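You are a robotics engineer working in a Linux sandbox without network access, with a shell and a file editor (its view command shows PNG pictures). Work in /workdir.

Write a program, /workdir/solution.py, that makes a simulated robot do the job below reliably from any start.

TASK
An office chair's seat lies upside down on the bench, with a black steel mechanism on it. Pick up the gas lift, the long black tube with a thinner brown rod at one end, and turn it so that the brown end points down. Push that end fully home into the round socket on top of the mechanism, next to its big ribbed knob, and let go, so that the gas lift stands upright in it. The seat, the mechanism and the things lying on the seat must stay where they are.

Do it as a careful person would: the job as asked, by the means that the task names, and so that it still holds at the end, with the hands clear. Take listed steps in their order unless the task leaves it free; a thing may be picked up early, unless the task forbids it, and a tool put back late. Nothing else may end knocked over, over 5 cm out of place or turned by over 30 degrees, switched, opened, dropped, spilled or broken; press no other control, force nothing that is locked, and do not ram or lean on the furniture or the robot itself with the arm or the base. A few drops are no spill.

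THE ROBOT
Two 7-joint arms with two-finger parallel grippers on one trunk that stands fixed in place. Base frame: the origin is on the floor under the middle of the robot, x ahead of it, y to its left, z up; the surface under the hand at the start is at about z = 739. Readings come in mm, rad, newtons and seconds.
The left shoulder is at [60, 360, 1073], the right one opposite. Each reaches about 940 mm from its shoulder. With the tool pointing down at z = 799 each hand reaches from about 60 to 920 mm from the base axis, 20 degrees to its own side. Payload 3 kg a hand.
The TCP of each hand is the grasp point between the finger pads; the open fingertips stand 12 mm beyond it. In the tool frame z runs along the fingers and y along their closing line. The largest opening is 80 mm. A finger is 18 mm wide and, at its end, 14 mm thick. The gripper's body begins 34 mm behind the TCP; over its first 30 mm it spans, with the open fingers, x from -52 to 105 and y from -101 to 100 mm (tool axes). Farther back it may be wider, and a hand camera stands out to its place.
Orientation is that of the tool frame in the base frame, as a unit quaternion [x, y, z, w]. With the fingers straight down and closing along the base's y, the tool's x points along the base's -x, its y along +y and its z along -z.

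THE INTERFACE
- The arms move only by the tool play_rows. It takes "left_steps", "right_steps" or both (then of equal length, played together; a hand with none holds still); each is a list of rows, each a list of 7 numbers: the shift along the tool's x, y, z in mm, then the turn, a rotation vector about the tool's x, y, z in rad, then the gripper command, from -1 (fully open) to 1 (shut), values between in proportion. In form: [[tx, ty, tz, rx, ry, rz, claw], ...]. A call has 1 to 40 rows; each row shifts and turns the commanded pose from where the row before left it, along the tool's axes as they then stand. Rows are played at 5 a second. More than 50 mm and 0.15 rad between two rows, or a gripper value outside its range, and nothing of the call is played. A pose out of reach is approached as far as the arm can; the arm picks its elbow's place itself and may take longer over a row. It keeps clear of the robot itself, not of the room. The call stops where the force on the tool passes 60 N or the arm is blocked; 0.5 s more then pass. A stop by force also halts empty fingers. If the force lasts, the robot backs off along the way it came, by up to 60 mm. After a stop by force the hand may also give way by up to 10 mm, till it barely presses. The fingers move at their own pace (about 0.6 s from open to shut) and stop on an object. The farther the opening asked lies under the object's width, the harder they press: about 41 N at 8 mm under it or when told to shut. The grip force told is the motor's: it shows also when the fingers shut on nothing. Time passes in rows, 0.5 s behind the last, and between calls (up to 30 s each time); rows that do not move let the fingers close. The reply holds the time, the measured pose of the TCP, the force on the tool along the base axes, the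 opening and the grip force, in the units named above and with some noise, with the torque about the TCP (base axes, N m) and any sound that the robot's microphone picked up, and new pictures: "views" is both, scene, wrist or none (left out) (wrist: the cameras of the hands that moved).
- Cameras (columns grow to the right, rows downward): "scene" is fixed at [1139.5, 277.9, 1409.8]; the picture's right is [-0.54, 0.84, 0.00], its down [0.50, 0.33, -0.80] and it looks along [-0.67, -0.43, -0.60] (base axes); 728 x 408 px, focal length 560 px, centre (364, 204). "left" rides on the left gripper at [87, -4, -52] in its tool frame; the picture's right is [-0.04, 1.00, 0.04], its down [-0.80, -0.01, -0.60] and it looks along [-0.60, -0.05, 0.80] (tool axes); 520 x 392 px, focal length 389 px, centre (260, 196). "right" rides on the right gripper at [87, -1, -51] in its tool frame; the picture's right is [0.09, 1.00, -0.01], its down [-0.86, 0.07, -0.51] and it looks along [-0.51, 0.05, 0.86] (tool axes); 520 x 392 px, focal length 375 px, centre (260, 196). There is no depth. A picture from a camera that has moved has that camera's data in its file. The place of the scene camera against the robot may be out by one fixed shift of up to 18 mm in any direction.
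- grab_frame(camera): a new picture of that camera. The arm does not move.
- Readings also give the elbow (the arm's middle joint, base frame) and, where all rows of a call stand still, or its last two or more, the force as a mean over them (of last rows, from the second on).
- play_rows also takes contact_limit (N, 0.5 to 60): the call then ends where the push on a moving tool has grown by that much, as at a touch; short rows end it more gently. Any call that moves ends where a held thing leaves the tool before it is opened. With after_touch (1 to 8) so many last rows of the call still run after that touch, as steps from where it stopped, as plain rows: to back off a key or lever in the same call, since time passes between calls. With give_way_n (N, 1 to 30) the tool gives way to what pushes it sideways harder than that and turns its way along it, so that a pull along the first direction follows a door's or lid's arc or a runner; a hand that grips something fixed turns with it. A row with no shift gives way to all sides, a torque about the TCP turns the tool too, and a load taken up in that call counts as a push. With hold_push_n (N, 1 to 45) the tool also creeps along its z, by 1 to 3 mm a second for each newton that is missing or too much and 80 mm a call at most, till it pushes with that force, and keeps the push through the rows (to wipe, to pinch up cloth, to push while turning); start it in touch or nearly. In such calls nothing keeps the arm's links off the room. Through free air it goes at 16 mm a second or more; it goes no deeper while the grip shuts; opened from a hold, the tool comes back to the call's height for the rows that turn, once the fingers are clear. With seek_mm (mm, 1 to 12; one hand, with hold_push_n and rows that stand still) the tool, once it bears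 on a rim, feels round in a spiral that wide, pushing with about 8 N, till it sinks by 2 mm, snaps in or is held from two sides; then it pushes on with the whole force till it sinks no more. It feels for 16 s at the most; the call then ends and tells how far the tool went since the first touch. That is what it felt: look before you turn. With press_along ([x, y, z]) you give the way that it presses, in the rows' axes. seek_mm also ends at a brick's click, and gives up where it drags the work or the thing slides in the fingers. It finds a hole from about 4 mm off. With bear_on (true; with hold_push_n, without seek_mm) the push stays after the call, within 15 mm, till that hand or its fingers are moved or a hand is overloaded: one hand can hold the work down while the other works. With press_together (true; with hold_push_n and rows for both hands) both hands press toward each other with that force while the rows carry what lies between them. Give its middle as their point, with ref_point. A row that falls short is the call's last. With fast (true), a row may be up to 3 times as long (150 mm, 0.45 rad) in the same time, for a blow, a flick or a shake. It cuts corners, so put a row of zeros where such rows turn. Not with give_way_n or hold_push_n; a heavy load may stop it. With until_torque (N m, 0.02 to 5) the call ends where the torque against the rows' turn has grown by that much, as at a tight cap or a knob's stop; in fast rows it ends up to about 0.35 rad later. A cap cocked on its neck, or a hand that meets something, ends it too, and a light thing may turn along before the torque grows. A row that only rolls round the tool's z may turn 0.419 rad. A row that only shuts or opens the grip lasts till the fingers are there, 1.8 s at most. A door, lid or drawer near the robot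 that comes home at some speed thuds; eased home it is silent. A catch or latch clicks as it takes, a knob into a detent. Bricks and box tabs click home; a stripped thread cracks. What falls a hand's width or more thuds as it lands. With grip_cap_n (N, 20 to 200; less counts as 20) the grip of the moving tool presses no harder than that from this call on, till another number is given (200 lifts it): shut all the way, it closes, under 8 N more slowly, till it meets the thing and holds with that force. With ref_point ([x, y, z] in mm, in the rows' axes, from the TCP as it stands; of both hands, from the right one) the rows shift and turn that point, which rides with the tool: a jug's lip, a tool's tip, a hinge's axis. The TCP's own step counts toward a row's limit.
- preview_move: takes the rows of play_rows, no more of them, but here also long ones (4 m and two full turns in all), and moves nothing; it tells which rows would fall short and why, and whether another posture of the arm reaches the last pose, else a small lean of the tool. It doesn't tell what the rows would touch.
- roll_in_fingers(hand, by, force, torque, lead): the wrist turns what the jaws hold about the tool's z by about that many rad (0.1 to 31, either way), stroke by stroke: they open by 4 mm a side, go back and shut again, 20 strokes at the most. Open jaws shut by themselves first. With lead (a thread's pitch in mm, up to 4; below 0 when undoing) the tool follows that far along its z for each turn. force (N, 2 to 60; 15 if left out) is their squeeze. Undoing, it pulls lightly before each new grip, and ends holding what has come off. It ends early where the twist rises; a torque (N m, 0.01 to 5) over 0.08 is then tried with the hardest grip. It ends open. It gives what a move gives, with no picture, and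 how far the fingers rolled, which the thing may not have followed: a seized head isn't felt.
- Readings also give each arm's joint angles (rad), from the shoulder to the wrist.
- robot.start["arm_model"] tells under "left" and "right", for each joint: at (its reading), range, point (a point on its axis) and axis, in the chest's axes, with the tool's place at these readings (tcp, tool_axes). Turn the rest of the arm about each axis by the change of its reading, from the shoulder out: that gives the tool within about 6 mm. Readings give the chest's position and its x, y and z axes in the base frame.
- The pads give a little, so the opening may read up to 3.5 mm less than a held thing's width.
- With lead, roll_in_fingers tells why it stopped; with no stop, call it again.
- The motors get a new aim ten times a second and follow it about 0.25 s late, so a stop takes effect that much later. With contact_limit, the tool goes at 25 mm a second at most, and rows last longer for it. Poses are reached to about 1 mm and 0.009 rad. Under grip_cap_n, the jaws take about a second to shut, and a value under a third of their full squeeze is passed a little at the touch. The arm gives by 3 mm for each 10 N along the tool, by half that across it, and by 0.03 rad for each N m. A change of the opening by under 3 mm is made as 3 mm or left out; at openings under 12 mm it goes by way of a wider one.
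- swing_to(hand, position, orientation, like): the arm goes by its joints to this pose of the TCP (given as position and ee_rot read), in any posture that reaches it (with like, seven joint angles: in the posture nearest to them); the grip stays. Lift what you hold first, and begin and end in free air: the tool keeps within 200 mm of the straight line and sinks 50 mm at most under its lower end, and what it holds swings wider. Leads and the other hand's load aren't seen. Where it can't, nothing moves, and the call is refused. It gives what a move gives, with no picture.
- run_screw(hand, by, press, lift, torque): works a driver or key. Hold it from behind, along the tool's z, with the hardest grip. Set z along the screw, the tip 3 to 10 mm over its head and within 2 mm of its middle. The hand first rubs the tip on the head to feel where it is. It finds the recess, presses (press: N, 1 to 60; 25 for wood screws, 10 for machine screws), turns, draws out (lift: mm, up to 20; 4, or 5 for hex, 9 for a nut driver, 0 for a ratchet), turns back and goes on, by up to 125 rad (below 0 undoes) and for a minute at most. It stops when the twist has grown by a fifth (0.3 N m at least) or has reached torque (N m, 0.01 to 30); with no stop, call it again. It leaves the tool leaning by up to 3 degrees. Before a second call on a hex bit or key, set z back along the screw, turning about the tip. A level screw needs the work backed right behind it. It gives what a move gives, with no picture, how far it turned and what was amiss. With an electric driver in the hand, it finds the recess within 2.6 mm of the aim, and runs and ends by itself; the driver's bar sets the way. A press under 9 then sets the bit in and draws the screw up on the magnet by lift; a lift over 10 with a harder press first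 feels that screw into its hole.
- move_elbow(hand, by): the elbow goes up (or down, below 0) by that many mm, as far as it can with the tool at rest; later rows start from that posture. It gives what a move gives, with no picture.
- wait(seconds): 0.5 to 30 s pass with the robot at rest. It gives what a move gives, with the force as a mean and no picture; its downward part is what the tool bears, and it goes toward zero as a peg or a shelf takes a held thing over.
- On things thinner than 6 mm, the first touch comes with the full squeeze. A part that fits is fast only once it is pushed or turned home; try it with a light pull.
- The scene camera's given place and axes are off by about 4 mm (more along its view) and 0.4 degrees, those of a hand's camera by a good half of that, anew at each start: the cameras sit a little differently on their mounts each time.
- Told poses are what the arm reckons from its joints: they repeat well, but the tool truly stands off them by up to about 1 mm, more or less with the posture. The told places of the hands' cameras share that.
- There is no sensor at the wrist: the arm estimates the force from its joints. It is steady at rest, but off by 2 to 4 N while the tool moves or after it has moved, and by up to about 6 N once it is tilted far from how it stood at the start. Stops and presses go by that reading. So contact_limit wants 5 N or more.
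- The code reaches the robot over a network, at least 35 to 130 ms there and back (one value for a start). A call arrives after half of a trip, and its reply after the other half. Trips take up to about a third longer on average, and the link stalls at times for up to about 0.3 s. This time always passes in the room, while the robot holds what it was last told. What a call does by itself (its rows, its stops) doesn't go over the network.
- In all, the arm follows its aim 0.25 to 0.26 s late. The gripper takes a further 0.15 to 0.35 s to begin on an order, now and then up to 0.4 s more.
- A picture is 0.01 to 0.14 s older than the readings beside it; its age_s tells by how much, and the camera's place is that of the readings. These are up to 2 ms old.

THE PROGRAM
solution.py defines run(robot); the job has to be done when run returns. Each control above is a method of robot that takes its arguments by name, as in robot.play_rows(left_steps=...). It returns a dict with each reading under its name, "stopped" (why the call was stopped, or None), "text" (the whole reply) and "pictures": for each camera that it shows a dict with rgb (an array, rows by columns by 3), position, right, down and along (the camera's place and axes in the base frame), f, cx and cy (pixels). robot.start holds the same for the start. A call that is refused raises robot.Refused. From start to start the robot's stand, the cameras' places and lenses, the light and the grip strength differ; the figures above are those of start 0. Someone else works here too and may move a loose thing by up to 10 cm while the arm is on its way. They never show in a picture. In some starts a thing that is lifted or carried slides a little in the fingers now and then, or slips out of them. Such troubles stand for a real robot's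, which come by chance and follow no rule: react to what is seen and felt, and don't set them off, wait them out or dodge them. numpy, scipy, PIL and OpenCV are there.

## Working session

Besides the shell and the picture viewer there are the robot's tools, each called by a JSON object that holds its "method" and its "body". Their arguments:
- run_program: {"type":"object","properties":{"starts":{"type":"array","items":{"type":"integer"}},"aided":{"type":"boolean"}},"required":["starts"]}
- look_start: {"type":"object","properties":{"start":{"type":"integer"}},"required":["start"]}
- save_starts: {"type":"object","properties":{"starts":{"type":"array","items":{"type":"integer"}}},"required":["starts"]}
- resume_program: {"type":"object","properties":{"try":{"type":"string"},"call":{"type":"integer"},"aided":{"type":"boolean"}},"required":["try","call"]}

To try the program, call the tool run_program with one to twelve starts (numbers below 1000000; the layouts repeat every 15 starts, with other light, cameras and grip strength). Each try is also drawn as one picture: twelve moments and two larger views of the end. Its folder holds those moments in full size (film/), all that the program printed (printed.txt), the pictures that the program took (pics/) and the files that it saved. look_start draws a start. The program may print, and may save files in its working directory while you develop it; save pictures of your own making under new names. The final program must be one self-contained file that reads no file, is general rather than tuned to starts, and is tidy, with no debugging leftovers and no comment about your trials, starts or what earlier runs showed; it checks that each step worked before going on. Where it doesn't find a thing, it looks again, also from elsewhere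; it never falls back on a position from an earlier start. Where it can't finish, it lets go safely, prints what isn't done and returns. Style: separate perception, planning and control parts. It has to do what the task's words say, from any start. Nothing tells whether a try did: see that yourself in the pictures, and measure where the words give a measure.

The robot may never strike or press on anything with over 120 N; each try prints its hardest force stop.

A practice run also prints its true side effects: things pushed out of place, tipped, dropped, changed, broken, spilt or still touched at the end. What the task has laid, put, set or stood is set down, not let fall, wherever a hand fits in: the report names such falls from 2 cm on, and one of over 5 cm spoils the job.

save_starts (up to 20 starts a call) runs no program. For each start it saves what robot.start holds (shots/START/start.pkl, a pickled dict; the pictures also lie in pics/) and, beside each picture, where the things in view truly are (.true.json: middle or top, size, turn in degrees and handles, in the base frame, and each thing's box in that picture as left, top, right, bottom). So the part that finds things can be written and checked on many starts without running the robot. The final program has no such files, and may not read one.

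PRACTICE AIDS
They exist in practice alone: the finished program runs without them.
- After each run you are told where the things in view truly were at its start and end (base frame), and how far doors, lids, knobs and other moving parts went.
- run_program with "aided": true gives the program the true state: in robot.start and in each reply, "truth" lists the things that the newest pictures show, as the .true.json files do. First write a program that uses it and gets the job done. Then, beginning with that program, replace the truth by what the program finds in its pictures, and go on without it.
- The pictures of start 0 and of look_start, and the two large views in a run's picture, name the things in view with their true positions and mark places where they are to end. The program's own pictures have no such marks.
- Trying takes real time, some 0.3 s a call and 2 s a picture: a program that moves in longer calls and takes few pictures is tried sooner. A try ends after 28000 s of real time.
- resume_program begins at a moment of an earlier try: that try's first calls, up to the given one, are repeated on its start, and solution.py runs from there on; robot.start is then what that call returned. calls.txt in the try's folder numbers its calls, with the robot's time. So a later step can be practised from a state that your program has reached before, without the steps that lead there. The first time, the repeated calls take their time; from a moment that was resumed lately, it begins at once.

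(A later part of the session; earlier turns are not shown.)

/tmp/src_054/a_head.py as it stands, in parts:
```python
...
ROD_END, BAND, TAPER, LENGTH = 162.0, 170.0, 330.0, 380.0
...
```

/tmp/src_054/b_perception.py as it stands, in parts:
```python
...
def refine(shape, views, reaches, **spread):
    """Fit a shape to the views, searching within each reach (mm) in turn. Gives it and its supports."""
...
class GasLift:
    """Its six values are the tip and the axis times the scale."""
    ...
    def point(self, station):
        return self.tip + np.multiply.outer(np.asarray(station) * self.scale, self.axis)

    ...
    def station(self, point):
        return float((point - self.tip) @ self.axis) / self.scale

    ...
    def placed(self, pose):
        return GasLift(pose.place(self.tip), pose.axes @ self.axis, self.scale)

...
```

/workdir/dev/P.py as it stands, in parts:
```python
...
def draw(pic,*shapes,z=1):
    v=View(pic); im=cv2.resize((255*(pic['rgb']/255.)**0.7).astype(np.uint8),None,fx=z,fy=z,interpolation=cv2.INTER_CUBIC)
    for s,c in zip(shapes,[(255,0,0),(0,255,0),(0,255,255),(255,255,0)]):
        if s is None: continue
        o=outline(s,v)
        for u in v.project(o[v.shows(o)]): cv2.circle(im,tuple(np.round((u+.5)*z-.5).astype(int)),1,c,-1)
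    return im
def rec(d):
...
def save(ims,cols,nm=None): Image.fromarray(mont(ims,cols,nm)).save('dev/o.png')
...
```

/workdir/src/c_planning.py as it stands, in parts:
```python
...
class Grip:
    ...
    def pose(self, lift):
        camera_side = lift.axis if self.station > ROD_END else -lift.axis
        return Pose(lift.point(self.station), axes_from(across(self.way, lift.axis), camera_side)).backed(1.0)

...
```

```bash
cd /workdir && dev/T runs/055_start230 "find_gas|locate_held|locate_tog|TROUBLE|swing|thud|snap|STOP|stopped|SHORT" 150; cat dev/f3.py; cat dev/ld.py
```

```text
import sys; sys.path.insert(0,'dev')
from P import *
R=rec(sys.argv[1]); ims=[]
for i in map(int,sys.argv[2:]):
    n,a,r=R[i]; V=a[-1] if isinstance(a[-1],list) else [a[-1]]
    r=r[1] if isinstance(r,list) else r
    print(i,n,'sup fit',[round(r.sighting(v,4.).support,2) for v in V] if r else None,'sup truth',[round(v.L.sighting(v,6.).support,2) for v in V if v.L],'pieces',[len(v.L.visible_pieces(v)[0]) for v in V if v.L])
    for v in V:
        im=draw(v.pic,r or a[0]); ims.append(np.ascontiguousarray(im[::-1,::-1]) if v.pose.axes[2,1]>0 else im)
save(ims,3)
import json,numpy as np,glob
from PIL import Image
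def load(f):
    d=json.load(open(f[:-4]+'.json')); d={k:(np.array(v) if isinstance(v,list) else v) for k,v in d.items()}
    d['rgb']=np.array(Image.open(f).convert('RGB')); return d
def proj(p,P):
    d=np.asarray(P,float)-p['position']; z=d@p['along']
    return np.stack([p['cx']+p['f']*(d@p['right'])/z,p['cy']+p['f']*(d@p['down'])/z],-1)-0.5grep: /workdir/runs/runs/055_start230/log.txt: No such file or directory
```

```bash
cd /workdir && for s in 278 279 1000 245; do echo "== $s"; dev/T 055_start$s "find_gas|locate_held|locate_tog|TROUBLE|swing|thud|snap|STOP|stopped|SHORT" 150; done
```

```text
== 278
 >> find lift [ 764.61 -298.8 746.61] ax [ 1.11 0.33 57.29] k 1.038
 >> locate_held lift [ 768.72 -306.09 906.72] ax [-0.76 1.43 57.28] k 1.080
51 carry<bring_to_socket r C [ 785.7 -300.7 1128.3] F [ 6.2 -0.9 8.3] w 54.3 thud STOP 5
 >> find None
!! TROUBLE the gas lift is not to be seen in the hand
68 carry<bring_to_socket r C [ 860.5 -220.9 1128.3] F [ 7.2 -0.8 4.4] w 51.0 STOP 24
 >> find lift [ 846.73 -270.59 790.68] ax [ 0.63 17.68 54.5 ] k 0.914
 >> locate_held lift [ 832.76 -219.12 771.32] ax [ 5.22 -1.14 57.05] k 1.080
82 renew_grip<raise_upright r C [ 864.7 -218.7 1128.8] F [6.9 0. 2.6] w 51.0 STOP 4
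 >> locate_held lift [ 867.85 -219.99 818.2 ] ax [ 0.86 -0.9 57.29] k 1.092
 >> locate_held lift [ 872.42 -230.33 839.31] ax [-0.16 1.22 57.29] k 1.092
 >> locate_held lift [ 873.04 -226.7 895.86] ax [-0.18 0.31 57.3 ] k 1.092
 >> locate_held lift [771.08 44.38 946.44] ax [-0.17 0.54 57.3 ] k 1.092
 >> locate_together sock [771.1 47.24 904.77] k 1.092 | lift [771.08 44.38 946.44] ax [-0.17 0.54 57.3 ] k 1.092
139 lower_into_socket r C [ 759.4 49.6 1125. ] F [ 6.2 -1.6 1.5] w 53.2 STOP 13
145 push_home r {35.0} [ 759.6 47.7 1103.1] F [ 2.9 -7.2 35.9] w 52.9 snap 
== 279
 >> find lift [ 727.45 -227.68 755.74] ax [-0.01 -0.01 57.3 ] k 1.039
37 raise_upright r C [ 723.8 -222.1 1031.2] F [-0.4 2.4 -1. ] w 54.1 STOP 5
 >> find None
!! TROUBLE the gas lift is not to be seen in the hand
53 raise_upright r C [ 723.6 -221.7 1052.3] F [ 0.9 3.3 -10.9] w 52.4 STOP 3
 >> find None
!! TROUBLE the gas lift is not to be seen in the hand
69 raise_upright r C [ 723.4 -221.9 1067.8] F [ 1.4 0.9 -0.7] w 53.6 STOP 2
 >> find None
!! TROUBLE the gas lift is not to be seen in the hand
 >> locate_held lift [ 723.68 -218.55 842.94] ax [ 0.71 -1.18 57.28] k 1.074
 >> locate_held lift [ 727.18 -225.76 875.82] ax [-0.04 0.37 57.3 ] k 1.074
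 >> locate_held lift [ 727.99 -219.67 901.3 ] ax [-0.12 -0.54 57.3 ] k 1.074
 >> locate_held lift [740.13 131.32 950.53] ax [-0.82 0.25 57.29] k 1.074
 >> locate_together sock [732.16 133.18 909.4 ] k 1.102 | lift [740.13 131.32 950.53] ax [-0.82 0.25 57.29] k 1.074
 >> locate_held lift [732.59 130.82 934.12] ax [-0.17 0.55 57.3 ] k 1.074
 >> locate_together sock [731.69 133.54 908.93] k 1.114 | lift [732.59 130.82 934.12] ax [-0.17 0.55 57.3 ] k 1.074
147 push_home r {25.0} [ 726.5 132.1 1099.9] F [-3.3 -3.6 25.4] w 52.0 snap 
== 1000
 >> find lift [ 803.57 -235.8 747.2 ] ax [-0.2 -0.22 57.3 ] k 1.057
37 raise_upright r C [ 805.7 -239.4 1063.3] F [1.5 1.9 0.9] w 59.2 STOP 8
 >> find None
!! TROUBLE the gas lift is not to be seen in the hand
53 raise_upright r C [ 805.1 -239.7 1089.8] F [ 0.9 0.5 -9. ] w 53.8 STOP 4
 >> find None
!! TROUBLE the gas lift is not to be seen in the hand
 >> find None
!! TROUBLE the gas lift is not to be seen in the hand
86 carry<bring_to_socket r C [ 875.9 -111.6 1141. ] F [-0.5 0.8 -6.8] w 54.2 STOP 31
 >> locate_held lift [ 881.73 -143.88 798.83] ax [-0.8 4.78 57.09] k 1.088
 >> locate_held lift [ 879.41 -106.87 886. ] ax [-0.65 -1.81 57.27] k 1.088
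 >> locate_held lift [ 875.54 -118.87 897.78] ax [-0.05 0.1 57.3 ] k 1.088
 >> locate_held lift [811.09 121.82 942.58] ax [-0.37 0.39 57.3 ] k 1.088
 >> locate_together sock [809.96 123.93 901.08] k 1.130 | lift [811.09 121.82 942.58] ax [-0.37 0.39 57.3 ] k 1.088
137 lower_into_socket r C [ 806. 127.5 1258.1] F [-0.6 1.9 -6.2] w 53.4 STOP 8
 >> locate_held lift [805.48 129. 924.37] ax [ 0.21 -0.33 57.3 ] k 1.088
 >> locate_together sock [810.27 123.75 900.19] k 1.130 | lift [805.48 129. 924.37] ax [ 0.21 -0.33 57.3 ] k 1.088
 >> locate_held lift [811.16 121.81 927.84] ax [-0.39 0.02 57.3 ] k 1.088
 >> locate_together sock [810.45 122.91 899.92] k 1.146 | lift [811.16 121.81 927.84] ax [-0.39 0.02 57.3 ] k 1.088
151 lower_into_socket r C [ 810.1 122.8 1225.5] F [ 0.8 1.3 -3.4] w 53.4 STOP 13
156 push_home r {25.0} [ 811.2 121.9 1095.7] F [-1.3 0.3 24.3] w 53.1 snap 
== 245
 >> find lift [ 726.1 -262.42 766.93] ax [ 0.42 0.01 57.3 ] k 1.031
37 raise_upright r C [ 726.3 -268.9 1022.4] F [-2.4 -4.5 7.3] w 52.6 STOP 3
 >> find None
!! TROUBLE the gas lift is not to be seen in the hand
 >> locate_held lift [ 729.3 -270.8 877.78] ax [-0.25 0.32 57.3 ] k 1.080
 >> find None
!! TROUBLE the gas lift is not to be seen in the hand
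83 carry<bring_to_socket r C [ 741.2 -269.8 1182.6] F [-1.5 -4.2 6.6] w 49.5 STOP 4
!! TROUBLE the gas lift slipped out of the fingers
 >> find lift [ 738.93 -260.05 769.52] ax [ 0.83 0. 57.29] k 1.019
!! TROUBLE the gas lift did not come up with the fingers
 >> find lift [ 737.32 -260.71 768.87] ax [ 0.79 0.04 57.29] k 1.020
 >> locate_held lift [ 747.62 -271.74 911.82] ax [-1.47 0.98 57.27] k 1.072
 >> locate_held lift [730.28 88.51 955.83] ax [ 1.84 0.85 57.26] k 1.072
 >> locate_together sock [738.82 91.43 917.97] k 1.078 | lift [730.28 88.51 955.83] ax [ 1.84 0.85 57.26] k 1.072
 >> locate_held lift [737.77 91.36 946.72] ax [ 0.47 0.18 57.3 ] k 1.072
 >> locate_together sock [739.05 90.79 917.35] k 1.107 | lift [737.77 91.36 946.72] ax [ 0.47 0.18 57.3 ] k 1.072
215 lower_into_socket r C [ 735.7 89.3 1114.8] F [-0.3 -1.8 4.6] w 52.3 STOP 13
221 push_home r {35.0} [ 735.6 89. 1112.1] F [-2.3 -2.4 34.4] w 52.3 snap 
```

```bash
cd /workdir && dev/T 055_start230 "find_gas|locate_held|locate_tog|TROUBLE|swing|thud|snap|STOP|stopped|SHORT" 150; cat dev/P.py
```

```text
 >> find lift [ 725.61 -268.5 764.57] ax [ 1.69 0.09 57.27] k 1.021
 >> locate_held lift [ 730.84 -272.9 915.24] ax [-0.78 1.1 57.28] k 1.074
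51 carry<bring_to_socket r C [ 772.3 -270.2 1139. ] F [0.6 0.4 5. ] w 53.7 thud STOP 8
!! TROUBLE the gas lift slipped out of the fingers
 >> find lift [ 781.58 -227.06 780.18] ax [ 26.95 -50.54 1.66] k 1.058
106 turn_upright<raise_upright r [ 859.8 -390.8 1014.3] F [ 1.2 -0.2 4.8] w 0.0 thud LEFT 9
!! TROUBLE the gas lift slipped out of the fingers
 >> find lift [ 650.19 -275.56 771.56] ax [ 25.09 -51.35 4.06] k 1.082
 >> locate_held lift [ 664.84 -297.92 841.92] ax [-2.02 2.29 57.22] k 1.080
 >> locate_held lift [ 655.79 -290.7 920.04] ax [ 0.17 0.23 57.3 ] k 1.080
 >> locate_held lift [600.96 0.99 909.73] ax [ 0.82 -0.54 57.29] k 1.080
203 carry<bring_to_socket l C [ 692.3 -48.7 1210.3] F [-0.5 0.4 -9. ] w 52.7 STOP 17
 >> locate_held lift [689.81 -44.66 910.68] ax [ 0.24 -0.18 57.3 ] k 1.074
 >> locate_held lift [734.86 84.5 943.93] ax [-0.28 0.22 57.3 ] k 1.074
 >> locate_together sock [737.55 87.3 915.8 ] k 1.094 | lift [734.86 84.5 943.93] ax [-0.28 0.22 57.3 ] k 1.074
 >> locate_held lift [738.79 89.09 941.93] ax [-0.57 -0.15 57.3 ] k 1.074
 >> locate_together sock [737.84 88.11 914.81] k 1.102 | lift [738.79 89.09 941.93] ax [-0.57 -0.15 57.3 ] k 1.074
237 push_home l {35.0} [ 738.6 87.4 1104.4] F [-2.4 4.2 35.4] w 52.4 snap 
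import sys,glob; sys.path.insert(0,'dev')
DEBUG=False
exec(compile(open('src/a_head.py').read(),'src/a_head.py','exec')); exec(compile(open('src/b_perception.py').read(),'src/b_perception.py','exec'))
import pickle,time
from ld import load
from mont import mont
from PIL import Image
np.set_printoptions(precision=2,suppress=True,linewidth=220)
def true_lift(T):
    g=np.array(T['gas lift']['centre']); o=np.array(T['gas lift outer tube']['centre']); k=T['gas lift']['size'][2]/180
    a=unit(o-g); return GasLift(g-a*90*k,a,k)
def true_socket(T,k):
    p=np.array(T['tilt housing']['pivot']); return Socket(p+UP*48.8*k,k)
def outline(s,v):
    t=np.linspace(0,2*np.pi,24,endpoint=False)
    if hasattr(s,'mouth'): return s.mouth+np.c_[np.cos(t),np.sin(t),0*t]*SOCKET_RADIUS*s.scale
    e=across(v.eye-s.tip,s.axis); near=unit(e); side=np.cross(s.axis,near); st=np.arange(0,381,10.); r=s.radius(st); w=r/np.sqrt(1-(r/max(norm(e),40))**2)
    t=np.linspace(-1.2,1.2,7)
    return np.vstack([s.point(st)+np.outer(w,side),s.point(st)-np.outer(w,side)]+[s.point(x)+s.radius(x)*(np.outer(np.cos(t),near)+np.outer(np.sin(t),side)) for x in (0,BAND,LENGTH)])
def draw(pic,*shapes,z=1):
    v=View(pic); im=cv2.resize((255*(pic['rgb']/255.)**0.7).astype(np.uint8),None,fx=z,fy=z,interpolation=cv2.INTER_CUBIC)
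    for s,c in zip(shapes,[(255,0,0),(0,255,0),(0,255,255),(255,255,0)]):
        if s is None: continue
        o=outline(s,v)
        for u in v.project(o[v.shows(o)]): cv2.circle(im,tuple(np.round((u+.5)*z-.5).astype(int)),1,c,-1)
    return im
def rec(d):
    pics,R=pickle.load(open(d+'/rec.pkl','rb'))
    def un(x):
        if isinstance(x,tuple):
            if x[0]=='view':
                v=View(pics[x[1]][0]); v.n=x[1]; v.pic=pics[x[1]][0]; T=v.T=pics[x[1]][1]
                try: v.L=true_lift(T); v.S=true_socket(T,v.L.scale)
                except KeyError: v.L=v.S=None
                return v
            return {'lift':GasLift,'socket':Socket,'pose':Pose}[x[0]](*x[1:])
        if isinstance(x,list): return [un(y) for y in x]
        return x
    return [(n,un(a),un(r)) for n,a,r in R]
def save(ims,cols,nm=None): Image.fromarray(mont(ims,cols,nm)).save('dev/o.png')
def surveys():
    for f in sorted(glob.glob('runs/010_*/survey.pkl')):
        D=pickle.load(open(f,'rb')); T={t['name']:t for t in D[0][1]}; L=true_lift(T); S=true_socket(T,L.scale)
        yield f[5:-11],[View(p[c]) for p,_ in D[1:] for c in('right','left')],L,S
```

```bash
cd /workdir && cat > dev/k1.py <<'E'
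import sys; sys.path.insert(0,'dev')
from P import *
ims=[]
for d in sys.argv[1:]:
    R=rec('runs/'+d); c=0
    for i,(n,a,r) in enumerate(R):
        if n=='locate_held' and r is None:
            held,tool,V=a; L=held.placed(tool)
            print(d,i,'expected tip',L.tip,'station',held.station(np.zeros(3)),'tool',tool.position,[v.eye for v in V])
            if c==0:
              for v in V:
                im=draw(v.pic,L); ims.append(np.ascontiguousarray(im[::-1,::-1]) if v.pose.axes[2,1]>0 else im)
            c+=1
save(ims,3)
E
python dev/k1.py 055_start278 055_start279 055_start1000 055_start245
```

```text
055_start278 6 expected tip [ 789.02 -302.33  906.99] station 205.02719097337348 tool [ 785.2 -300.5 1128.4] [array([ 680. ,  439.7, 1262.5]), array([ 769.6,  440.4, 1183.9]), array([ 680.2,  439.5, 1142.2])]
055_start278 8 expected tip [ 863.55 -220.96  907.78] station 205.02719097337348 tool [ 860.4 -221.6 1129.2] [array([ 679.4,  440.1, 1263. ]), array([ 769.3,  440.5, 1182.5]), array([ 680.8,  439.4, 1143.8])]
055_start279 5 expected tip [ 726.45 -224.78  804.93] station 210.60663279172303 tool [ 723.9 -222.1 1031.1] [array([ 679.5,  439.8, 1262.4]), array([ 770.1,  440.6, 1184.1]), array([ 679. ,  439.6, 1143.8])]
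055_start279 7 expected tip [ 723.98 -222.36  826.3 ] station 210.60663279172303 tool [ 723.7 -221.7 1052.5] [array([ 679.5,  440. , 1262.5]), array([ 770. ,  439.2, 1183.6]), array([ 680.1,  439.9, 1143.9])]
055_start279 9 expected tip [ 726.05 -224.58  841.43] station 210.60663279172303 tool [ 723.5 -221.9 1067.6] [array([ 680. ,  440. , 1263.1]), array([ 770.6,  439.6, 1184. ]), array([ 679. ,  440.2, 1142.7])]
055_start1000 5 expected tip [ 807.2  -241.57  832.95] station 211.35220113829598 tool [ 804.7 -239.8 1062.9] [array([ 680. ,  439.9, 1263.5]), array([ 770.3,  440. , 1182.8]), array([ 679.2,  440.6, 1143. ])]
055_start1000 7 expected tip [ 807.34 -240.94  860.05] station 211.35220113829598 tool [ 805.  -239.6 1090. ] [array([ 680.1,  440.2, 1263. ]), array([ 770.5,  439.8, 1183.1]), array([ 679.8,  440.4, 1142.8])]
055_start1000 9 expected tip [ 806.61 -241.99  897.25] station 211.35220113829598 tool [ 805.1 -239.6 1127.2] [array([ 680.4,  441. , 1262.7]), array([ 769.9,  439.9, 1183.8]), array([ 679.1,  440.8, 1143.1])]
055_start245 5 expected tip [ 727.01 -268.97  794.78] station 210.94332796932923 tool [ 726.7 -268.6 1022.6] [array([ 680.1,  439.7, 1262.2]), array([ 769.4,  440.6, 1183.8]), array([ 680.9,  440.1, 1142.9])]
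055_start245 8 expected tip [ 729.98 -270.19  915.49] station 247.15864285241184 tool [ 726.  -269.7 1182.4] [array([ 679.4,  439.2, 1262.9]), array([ 769.9,  440.7, 1183.2]), array([ 680.2,  439.2, 1143.2])]
```

View /workdir/dev/o.png

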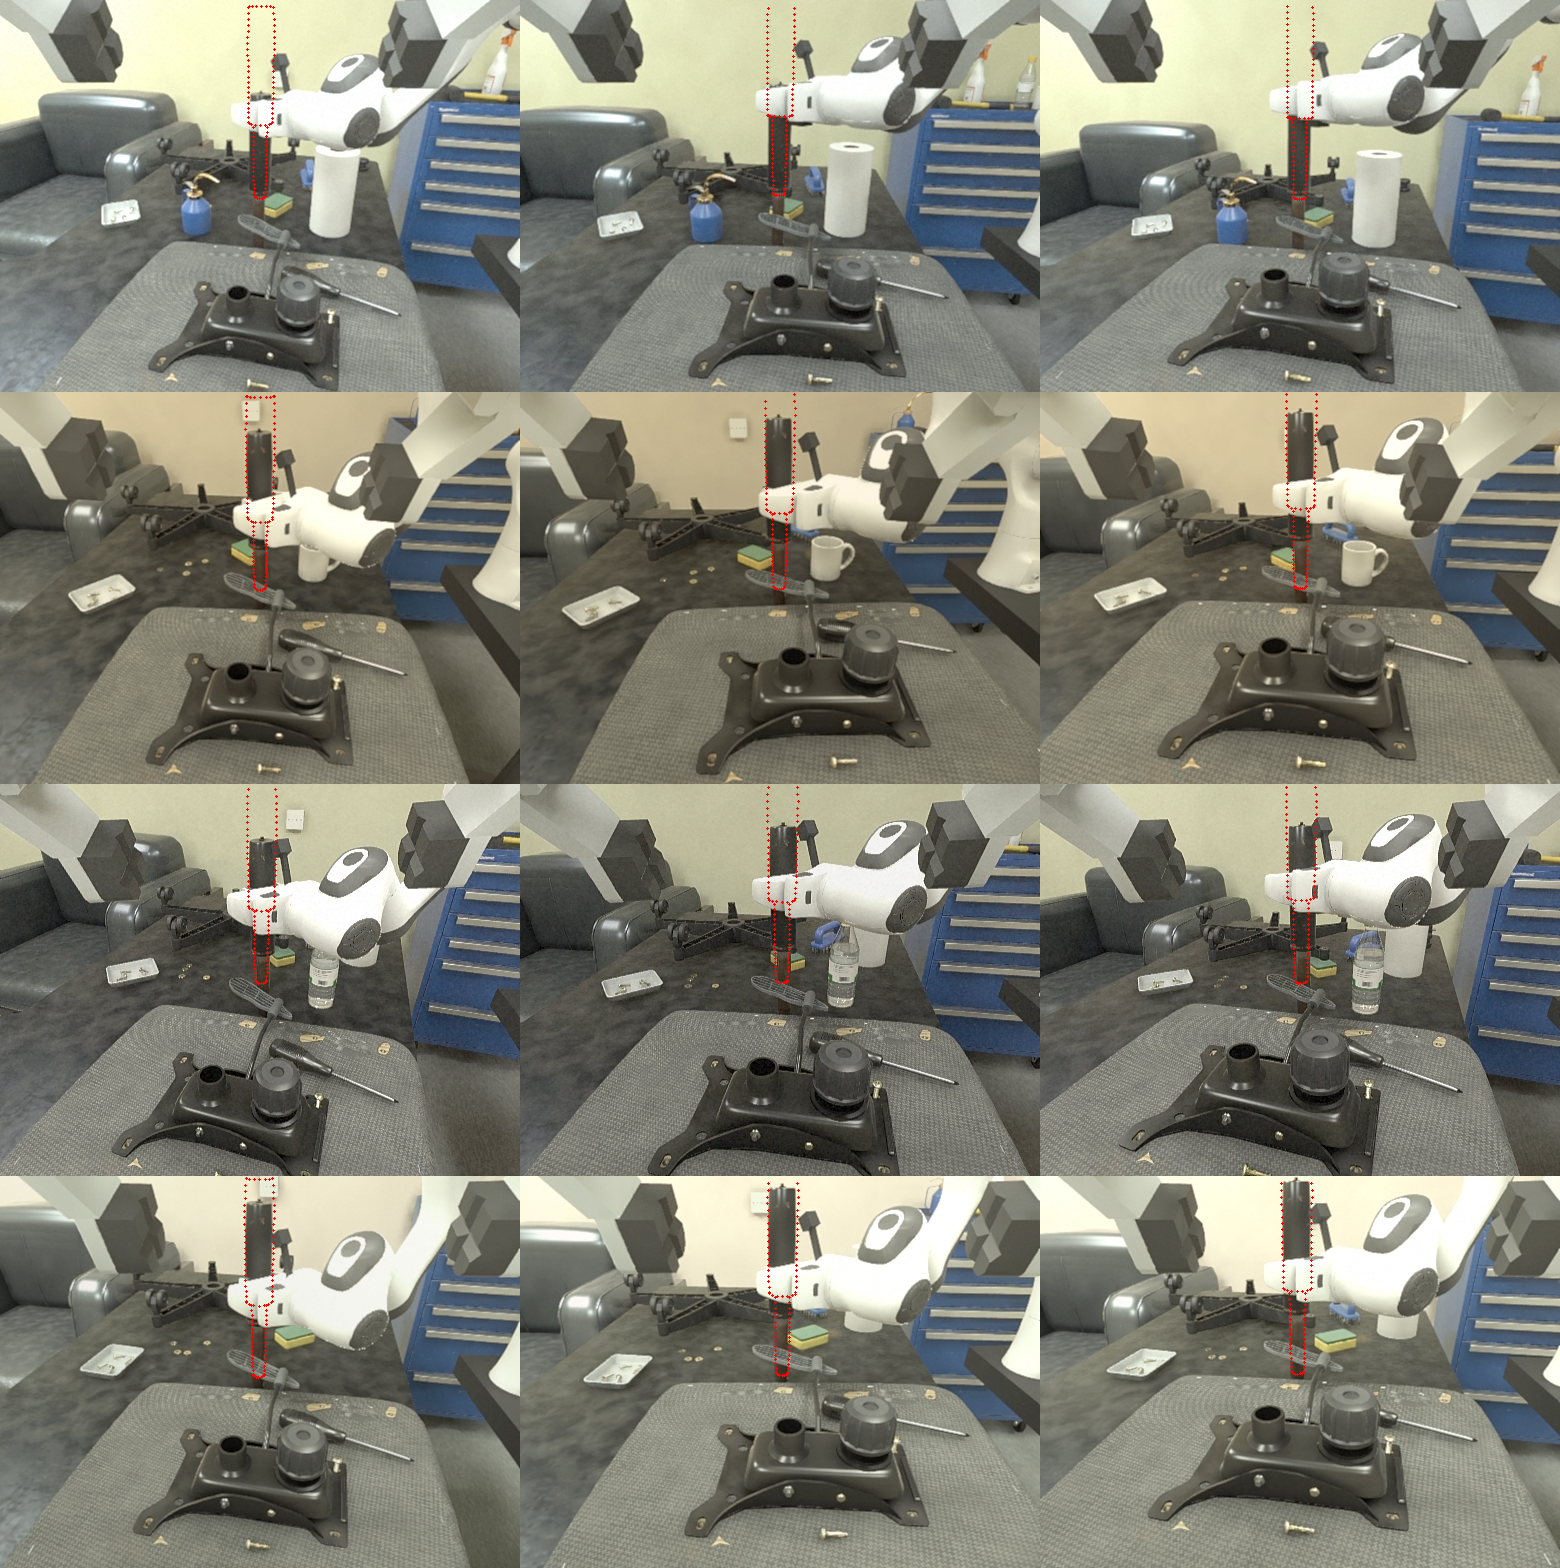

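```bash
cd /workdir && cat > dev/k2.py <<'E'
import sys; sys.path.insert(0,'dev')
from P import *
for d in sys.argv[1:]:
    R=rec('runs/'+d); bench=R[0][2].tip[2]
    for i,(n,a,r) in enumerate(R):
        if n=='locate_held' and len(a[2])==3:
            held,tool,views=a; lift=held.placed(tool); station=held.station(np.zeros(3))
            print(d,i,'bench',round(bench),'expected z',round(lift.tip[2]),'got',None if r is None else r.tip)
            for slide in np.arange(0.0, LENGTH - station + 25.0, 50.0):
                f,s=refine(GasLift(lift.point(-slide), lift.axis, held.scale), views, (25.0, 10.0, 4.0),station=station+slide, shift=3.0, rescale=0.005, hinge=tool.axes[:, 1])
                print('     ',slide,f.tip,s)
E
python dev/k2.py 055_start278 055_start279 055_start1000 055_start245
```

```text
055_start278 5 bench 747 expected z 900 got [ 768.72 -306.09  906.72]
      0.0 [ 768.72 -306.09  906.72] [0.64 0.66 0.74]
      50.0 [ 770.53 -311.27  904.2 ] [0.66 0.63 0.73]
      100.0 [ 761.9  -300.03  792.47] [0. 0. 0.]
      150.0 [ 761.52 -299.98  738.48] [0. 0. 0.]
055_start278 6 bench 747 expected z 907 got None
      0.0 [ 788.92 -302.42  906.99] [0.02 0.   0.08]
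      50.0 [ 792.73 -306.5   857.6 ] [0.22 0.29 0.3 ]
      100.0 [ 793.82 -305.54  778.38] [0.26 0.42 0.45]
      150.0 [ 794.71 -308.46  745.  ] [0.29 0.31 0.43]
055_start278 8 bench 747 expected z 908 got None
      0.0 [ 863.52 -221.08  907.78] [0. 0. 0.]
      50.0 [ 863.62 -221.07  853.78] [0. 0. 0.]
      100.0 [ 830.12 -214.07  750.82] [0.56 0.52 0.54]
      150.0 [ 830.18 -213.77  749.81] [0.46 0.45 0.46]
055_start278 10 bench 747 expected z 782 got [ 867.85 -219.99  818.2 ]
      0.0 [ 867.85 -219.99  818.2 ] [0.43 0.57 0.57]
      50.0 [ 866.42 -217.67  733.27] [0.36 0.36 0.33]
      100.0 [ 869.05 -222.2   672.9 ] [0. 0. 0.]
      150.0 [ 869.03 -221.97  618.3 ] [0. 0. 0.]
055_start278 11 bench 747 expected z 899 got [ 872.42 -230.33  839.31]
      0.0 [ 871.04 -225.37  841.65] [0.66 0.61 0.67]
      50.0 [ 871.57 -227.41  840.96] [0.65 0.63 0.65]
      100.0 [ 872.42 -230.33  839.31] [0.67 0.63 0.64]
      150.0 [ 871.93 -223.17  735.13] [0.19 0.21 0.18]
      200.0 [ 872.08 -223.16  680.53] [0.01 0.   0.  ]
055_start278 12 bench 747 expected z 900 got [ 873.04 -226.7   895.86]
      0.0 [ 872.51 -225.32  896.58] [0.58 0.54 0.62]
      50.0 [ 873.04 -226.7   895.86] [0.58 0.54 0.61]
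      100.0 [ 874.21 -221.36  790.67] [0.13 0.15 0.15]
      150.0 [ 874.62 -220.85  736.07] [0. 0. 0.]
055_start279 5 bench 756 expected z 805 got None
      0.0 [ 725.85 -222.51  839.14] [0.46 0.47 0.5 ]
      50.0 [ 726.23 -227.62  753.95] [0.39 0.4  0.42]
      100.0 [ 726.56 -229.81  752.5 ] [0.41 0.39 0.41]
      150.0 [ 727.16 -225.53  643.83] [0.   0.24 0.  ]
055_start279 7 bench 756 expected z 826 got None
      0.0 [ 723.45 -221.06  839.87] [0.37 0.43 0.46]
      50.0 [ 723.15 -224.45  758.19] [0.37 0.4  0.41]
      100.0 [ 723.16 -225.66  757.34] [0.36 0.38 0.41]
      150.0 [ 723.07 -221.67  665.2 ] [0.   0.27 0.  ]
055_start279 9 bench 756 expected z 841 got None
      0.0 [ 723.56 -221.88  843.8 ] [0.24 0.38 0.37]
      50.0 [ 723.89 -221.95  771.83] [0.44 0.4  0.45]
      100.0 [ 724.81 -228.63  752.51] [0.35 0.39 0.41]
      150.0 [ 726.76 -225.33  680.33] [0.   0.29 0.  ]
055_start279 11 bench 756 expected z 908 got [ 723.68 -218.55  842.94]
      0.0 [ 723.68 -218.55  842.94] [0.61 0.65 0.65]
      50.0 [ 725.36 -232.31  823.13] [0.6  0.65 0.64]
      100.0 [ 725.63 -235.22  821.62] [0.6  0.65 0.64]
      150.0 [ 720.02 -216.96  745.53] [0.32 0.19 0.18]
055_start279 12 bench 756 expected z 905 got [ 727.18 -225.76  875.82]
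      0.0 [ 727.18 -225.76  875.82] [0.61 0.7  0.65]
      50.0 [ 727.38 -227.02  875.21] [0.61 0.7  0.64]
      100.0 [ 727.22 -224.61  867.36] [0.57 0.64 0.61]
055_start279 13 bench 756 expected z 905 got [ 727.99 -219.67  901.3 ]
      0.0 [ 728.05 -220.01  901.62] [0.64 0.71 0.58]
      50.0 [ 727.99 -219.67  901.3 ] [0.63 0.71 0.58]
      100.0 [ 727.38 -225.36  797.81] [0.25 0.16 0.24]
055_start1000 5 bench 747 expected z 833 got None
      0.0 [ 803.61 -245.19  817.21] [0.37 0.33 0.33]
      50.0 [ 802.43 -243.68  740.96] [0.43 0.41 0.33]
      100.0 [ 802.27 -244.23  740.38] [0.41 0.46 0.32]
      150.0 [ 807.59 -241.23  669.75] [0.   0.23 0.1 ]
055_start1000 7 bench 747 expected z 860 got None
      0.0 [ 800.34 -231.76  833.62] [0.32 0.17 0.31]
      50.0 [ 797.98 -227.37  832.06] [0.4  0.21 0.35]
      100.0 [ 800.14 -238.04  740.17] [0.42 0.46 0.26]
      150.0 [ 801.16 -240.8   738.48] [0.41 0.45 0.25]
055_start1000 9 bench 747 expected z 897 got None
      0.0 [ 798.35 -233.85  829.87] [0.54 0.49 0.46]
      50.0 [ 797.96 -232.69  829.48] [0.54 0.49 0.48]
      100.0 [ 802.91 -254.64  780.04] [0.57 0.45 0.46]
      150.0 [ 796.56 -233.68  774.66] [0.54 0.38 0.36]
055_start1000 11 bench 747 expected z 911 got [ 881.73 -143.88  798.83]
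      0.0 [ 876.33 -124.85  909.52] [0.23 0.3  0.3 ]
      50.0 [ 880.73 -140.88  800.46] [0.69 0.8  0.7 ]
      100.0 [ 881.73 -143.88  798.83] [0.69 0.79 0.71]
      150.0 [ 882.21 -146.16  796.25] [0.69 0.77 0.72]
055_start1000 12 bench 747 expected z 899 got [ 879.41 -106.87  886.  ]
      0.0 [ 879.71 -107.44  886.03] [0.78 0.81 0.8 ]
      50.0 [ 879.41 -106.87  886.  ] [0.78 0.81 0.8 ]
055_start1000 13 bench 747 expected z 898 got [ 875.54 -118.87  897.78]
      0.0 [ 875.54 -118.87  897.78] [0.76 0.81 0.82]
      50.0 [ 875.61 -119.23  897.39] [0.76 0.81 0.82]
055_start245 5 bench 767 expected z 795 got None
      0.0 [ 729.53 -275.39  765.  ] [0.47 0.5  0.53]
      50.0 [ 729.88 -277.91  763.44] [0.46 0.49 0.52]
      100.0 [ 728.6  -270.23  687.02] [0.23 0.38 0.29]
      150.0 [ 727.27 -269.27  632.78] [0.   0.06 0.  ]
055_start245 7 bench 767 expected z 917 got [ 729.3  -270.8   877.78]
      0.0 [ 727.65 -269.39  878.79] [0.61 0.7  0.21]
      50.0 [ 729.3  -270.8   877.78] [0.62 0.72 0.22]
      100.0 [ 729.95 -271.15  784.34] [0.31 0.26 0.54]
      150.0 [ 732.81 -284.19  764.44] [0.23 0.08 0.55]
055_start245 8 bench 767 expected z 915 got None
      0.0 [ 729.94 -270.22  915.49] [0.18 0.2  0.26]
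      50.0 [ 730.86 -268.98  859.03] [0.47 0.49 0.57]
      100.0 [ 732.45 -274.72  795.72] [0.59 0.49 0.57]
      150.0 [ 731.48 -270.56  793.41] [0.51 0.54 0.63]
055_start245 20 bench 767 expected z 916 got [ 747.62 -271.74  911.82]
      0.0 [ 747.55 -270.69  912.47] [0.72 0.67 0.7 ]
      50.0 [ 747.62 -271.74  911.82] [0.72 0.67 0.7 ]
      100.0 [ 740.37 -266.63  808.53] [0.21 0.13 0.18]
      150.0 [ 740.64 -266.54  754.94] [0.   0.   0.03]
```

```bash
cd /workdir && sed -n '48,75p' runs/055_start230/log.txt | cut -c1-170; sed -n '108,150p' runs/055_start230/log.txt | cut -c1-150
```

```text
59 t 73.5 check_hold<carry play_ l  [ 701.2  337.2 1157.7] F [-2.3  0.7 -1.4] w 79.9 q [ 0.03  0.24 -0.2   1.63  0.75  1.37 -1.71]   
60   look left #16
62 t 76.7 check_hold<carry play_ l  [ 431.   359.2 1254.8] F [-1.6  1.7  0.9] w 79.9 q [-0.09 -0.57  0.07  2.15  0.03  1.56 -0.03]   
!! TROUBLE the gas lift slipped out of the fingers
63 t 78.2 clear_empty_hands wait r  [ 771.5 -269.9 1138.5] F [0.4 0.9 5.7] w 0.0 q [ 0.11  0.29  0.22  1.9  -1.98  1.11 -0.88]   
65 t 79.3 clear_empty_hands play_ l  [ 429.7  359.7 1252.7] F [-0.9 -0.1  0.3] w 79.9 q [-0.09 -0.58  0.06  2.16  0.04  1.56 -0.04]   
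66 t 81.2 clear_empty_hands play_ r  [ 771.5 -270.  1138.5] F [0.4 0.9 5.7] w 79.6 q [ 0.11  0.29  0.22  1.9  -1.98  1.11 -0.88]   
67 t 83.4 clear_empty_hands play_ r  [ 723.3 -233.8 1139.9] F [-0.1 -0.7  6.5] w 79.6 q [ 0.16  0.2   0.26  2.02 -1.92  1.19 -0.87]   
68 t 85.2 clear_empty_hands play_ r  [ 587.8 -131.1 1228.3] F [-0.9  0.7  7.4] w 79.6 q [ 0.32 -0.09  0.41  2.17 -1.62  1.37 -1.04]   
70 t 90.0 clear_empty_hands play_ r  [ 429.8 -359.6 1253.7] F [1.  1.5 1.2] w 79.6 q [ 0.07 -0.58 -0.04  2.16 -0.03  1.56  0.03]   
71 t 91.0 step_back<survey play_ r  [ 429.7 -359.3 1253.7] F [1.  1.6 1.2] w 79.6 q [ 0.07 -0.58 -0.04  2.16 -0.03  1.56  0.03]   
72 t 92.0 step_back<survey play_ l  [ 429.8  359.8 1252.7] F [-1.  -0.6  0.6] w 79.9 q [-0.09 -0.58  0.06  2.16  0.04  1.56 -0.04]   
74 t 94.0 survey play_ r  [ 429.8 -131.2 1228.4] F [-0.2 -1.   1.1] w 79.6 q [ 0.2  -0.38  0.29  2.04  0.09  1.51  0.39]   
75   look right #17
77 t 95.8 survey play_ r  [ 483.5 -229.5 1308.5] F [0.7 0.4 1. ] w 79.6 q [ 0.18 -0.22  0.13  1.67 -0.03  1.82 -0.2 ]   
78   look right #18
80 t 97.5 survey play_ r  [ 414.4 -339.3 1240.5] F [2.  0.3 1.6] w 79.6 q [ 0.15 -0.69 -0.08  2.29 -0.02  1.45 -0.56]   
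81   look right #19
83 t 99.6 survey play_ l  [ 432.7  138.4 1232.7] F [-1.   1.2 -1.1] w 79.9 q [ 0.03 -0.46  0.41  2.09  0.15  1.44  0.37]   
84   look left #20
86 t 101.3 survey play_ l  [ 489.3  235.  1313.3] F [-1.  -0.7  0. ] w 79.9 q [ 0.02 -0.27  0.22  1.72  0.03  1.74 -0.2 ]   
87   look left #21
89 t 103.0 survey play_ l  [ 420.9  343.2 1245.1] F [-2.8 -0.4  1. ] w 79.9 q [ 0.02 -0.71 -0.02  2.31  0.09  1.39 -0.6 ]   
90   look left #22
    >> find_gas_lift lift [ 781.58 -227.06  780.18] ax [ 26.95 -50.54   1.66] k 1.058
    >> find_socket sock [735.07  87.13 917.28] k 1.081
92 t 108.8 choose_grip<pick play_ l  [ 430.3  360.2 1252.6] F [-1.8  0.4  1.5] w 79.9 q [-0.15 -0.58  0.1   2.16  0.06  1.55 -0.06]   
94 t 112.0 pick play_ r  [ 841.3 -426.1 1061. ] F [-1.4 -1.4  0.7] w 79.6 q [ 0.02  0.73 -0.2   1.08  0.23  1.19 -2.25]   
131   look left #30
133 t 158.3 survey play_ l  [ 421.6  343.9 1245.7] F [-1.3 -0.4 -0.3] w 79.9 q [-0.05 -0.7   0.03  2.31  0.13  1.4  -0.64]   
134   look left #31
    >> find_gas_lift lift [ 650.19 -275.56  771.56] ax [ 25.09 -51.35   4.06] k 1.082
    >> find_socket sock [735.38  87.1  917.17] k 1.075
136 t 164.1 choose_grip<pick play_ l  [ 430.1  359.5 1253. ] F [-0.8 -1.1  0.6] w 79.9 q [-0.22 -0.59  0.16  2.16  0.08  1.56 -0.09]   
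138 t 166.9 pick play_ r  [ 698.9 -471.7 1049.2] F [-1.2  0.4  2. ] w 70.0 q [ 1.8  -1.07 -1.54  1.79 -1.14  1.32 -1.58]   
139 t 168.1 reach_round<pick play_ r  [ 698.8 -471.7 1049.2] F [-1.1  0.4  2. ] w 70.0 q [ 1.8  -1.07 -1.54  1.79 -1.14  1.32 -1.58]   
140 t 170.5 reach_round<pick play_ r {'contact_limit': 8.0} [ 701.9 -470.4 1004. ] F [ 0.2 -0.5  2. ] w 70.0 q [ 1.81 -1.1  -1.61  1.83 -1.2   1.24 -1
141   look right #32
    >> follow_gas_lift lift [ 653.8  -280.1   773.47] ax [ 25.68 -51.09   3.73] k 1.085
142 t 174.9 reach_round<pick play_ r {'contact_limit': 8.0} [ 725.3 -475.2  915.1] F [-0.7  1.4  2.5] w 70.0 q [ 1.91 -1.21 -1.76  1.77 -1.31  1.15 -1
143   look right #33
    >> follow_gas_lift lift [ 654.33 -282.86  776.83] ax [ 25.7  -51.13   3.  ] k 1.089
144 t 178.2 reach_round<pick play_ r {'contact_limit': 8.0} [ 739.9 -477.7  853.5] F [-0.8  0.4  2.3] w 70.0 q [ 1.98 -1.29 -1.86  1.7  -1.37  1.08 -1
145   look right #34
    >> follow_gas_lift lift [ 655.55 -285.99  775.1 ] ax [ 25.97 -50.98   3.07] k 1.090
146 t 181.7 reach_round<pick play_ r {'contact_limit': 8.0} [ 753.2 -478.1  787.3] F [-0.6 -0.4  2.2] w 70.0 q [ 2.06 -1.38 -1.96  1.6  -1.44  1.01 -1
147 t 183.4 grasp<pick play_ r  [ 753.1 -478.   787.3] F [-0.3 -0.7  1.9] w 53.0 q [ 2.06 -1.38 -1.96  1.6  -1.44  1.01 -1.58]   
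148 t 184.6 lift_off<pick play_ r  [ 753.1 -478.8  801.4] F [-0.4 -0.1 -9.7] w 53.0 q [ 2.05 -1.36 -1.94  1.61 -1.42  1.03 -1.58]   
150 t 189.3 turn_upright<raise_upright play_ r  [ 655.9 -288.9 1074.5] F [ 0.4 -0.6 -3.5] w 52.7 q [ 2.45 -0.5  -1.9   2.22 -2.02  1.78 -0.82]   
152 t 192.5 check_hold<raise_upright play_ l  [ 685.6  335.4 1254.8] F [-1.2  0.   2.4] w 79.9 q [-0.07  0.25 -0.06  1.31  0.49  1.64 -1.61]   
153   look left #35
155 t 194.2 check_hold<raise_upright play_ l  [ 762.5  333.9 1186.1] F [-1.6  0.2  2.1] w 79.9 q [-0.12  0.63 -0.01  0.92  0.57  1.74 -1.71]   
156   look left #36
158 t 195.6 check_hold<raise_upright play_ l  [ 684.8  334.7 1151.4] F [-1.6  0.1  2.2] w 79.9 q [-0.11  0.23 -0.03  1.62  0.62  1.42 -1.78]   
159   look left #37
161 t 198.9 check_hold<raise_upright play_ l  [ 430.6  361.  1252.4] F [-1.8 -2.   1.2] w 79.9 q [-0.24 -0.59  0.17  2.16  0.1   1.56 -0.11]   
    >> locate_held lift [ 664.84 -297.92  841.92] ax [-2.02  2.29 57.22] k 1.080
162 t 200.6 raise_upright play_ r  [ 655.9 -288.9 1079.1] F [ 0.  -1.7 -3.7] w 52.7 q [ 2.4  -0.49 -1.86  2.22 -1.98  1.74 -0.85]   
163 t 203.8 raise_upright play_ r {'contact_limit': 8.0} [ 655.4 -288.8 1146.3] F [ 0.4 -0.6 -4.1] w 52.7 q [ 2.22 -0.35 -1.68  2.19 -1.89  1.64 -0.95
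165 t 207.2 check_hold<raise_upright play_ l  [ 685.6  335.1 1262. ] F [-1.6 -1.   1.4] w 79.9 q [-0.09  0.26 -0.05  1.3   0.55  1.66 -1.62]   
166   look left #38
168 t 208.8 check_hold<raise_upright play_ l  [ 762.   335.2 1192.3] F [-2.7 -1.1  1.5] w 79.9 q [-0.14  0.66 -0.    0.88  0.62  1.77 -1.7 ]   
169   look left #39
171 t 210.3 check_hold<raise_upright play_ l  [ 685.4  335.4 1157.7] F [-1.  -1.3  1.7] w 79.9 q [-0.14  0.25 -0.02  1.6   0.68  1.47 -1.8 ]   
172   look left #40
174 t 213.7 check_hold<raise_upright play_ l  [ 430.2  359.7 1252.5] F [-1.4 -0.5  1.3] w 79.9 q [-0.29 -0.59  0.21  2.16  0.11  1.56 -0.12]   
    >> locate_held lift [ 655.79 -290.7   920.04] ax [ 0.17  0.23 57.3 ] k 1.080
175   preview insertion_slant<bring_to_socket right hand would fall short: row 4, 6 (row 4: joint 1 at its end (1 is at the shoulder); short by 3.0 mm
176   preview insertion_slant<bring_to_socket right hand would fall short: row 4, 5, 6 (row 4: joint 1 at its end (1 is at the shoulder); short by 23.
177 t 226.7 carry<pass_over play_ r {'contact_limit': 8.0} [ 599.8   -0.5 1141.2] F [-1.2  1.7 -5.2] w 52.7 q [ 2.3  -0.43 -1.53  2.25 -2.44  1.01 -0.
180 t 230.6 pass_over<bring_to_socket play_ l  [ 623.   240.2 1209.2] F [-2.1  1.2  1.5] w 79.9 q [-0.35  0.18  0.18  1.9   1.41  1.78  1.05]   
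```

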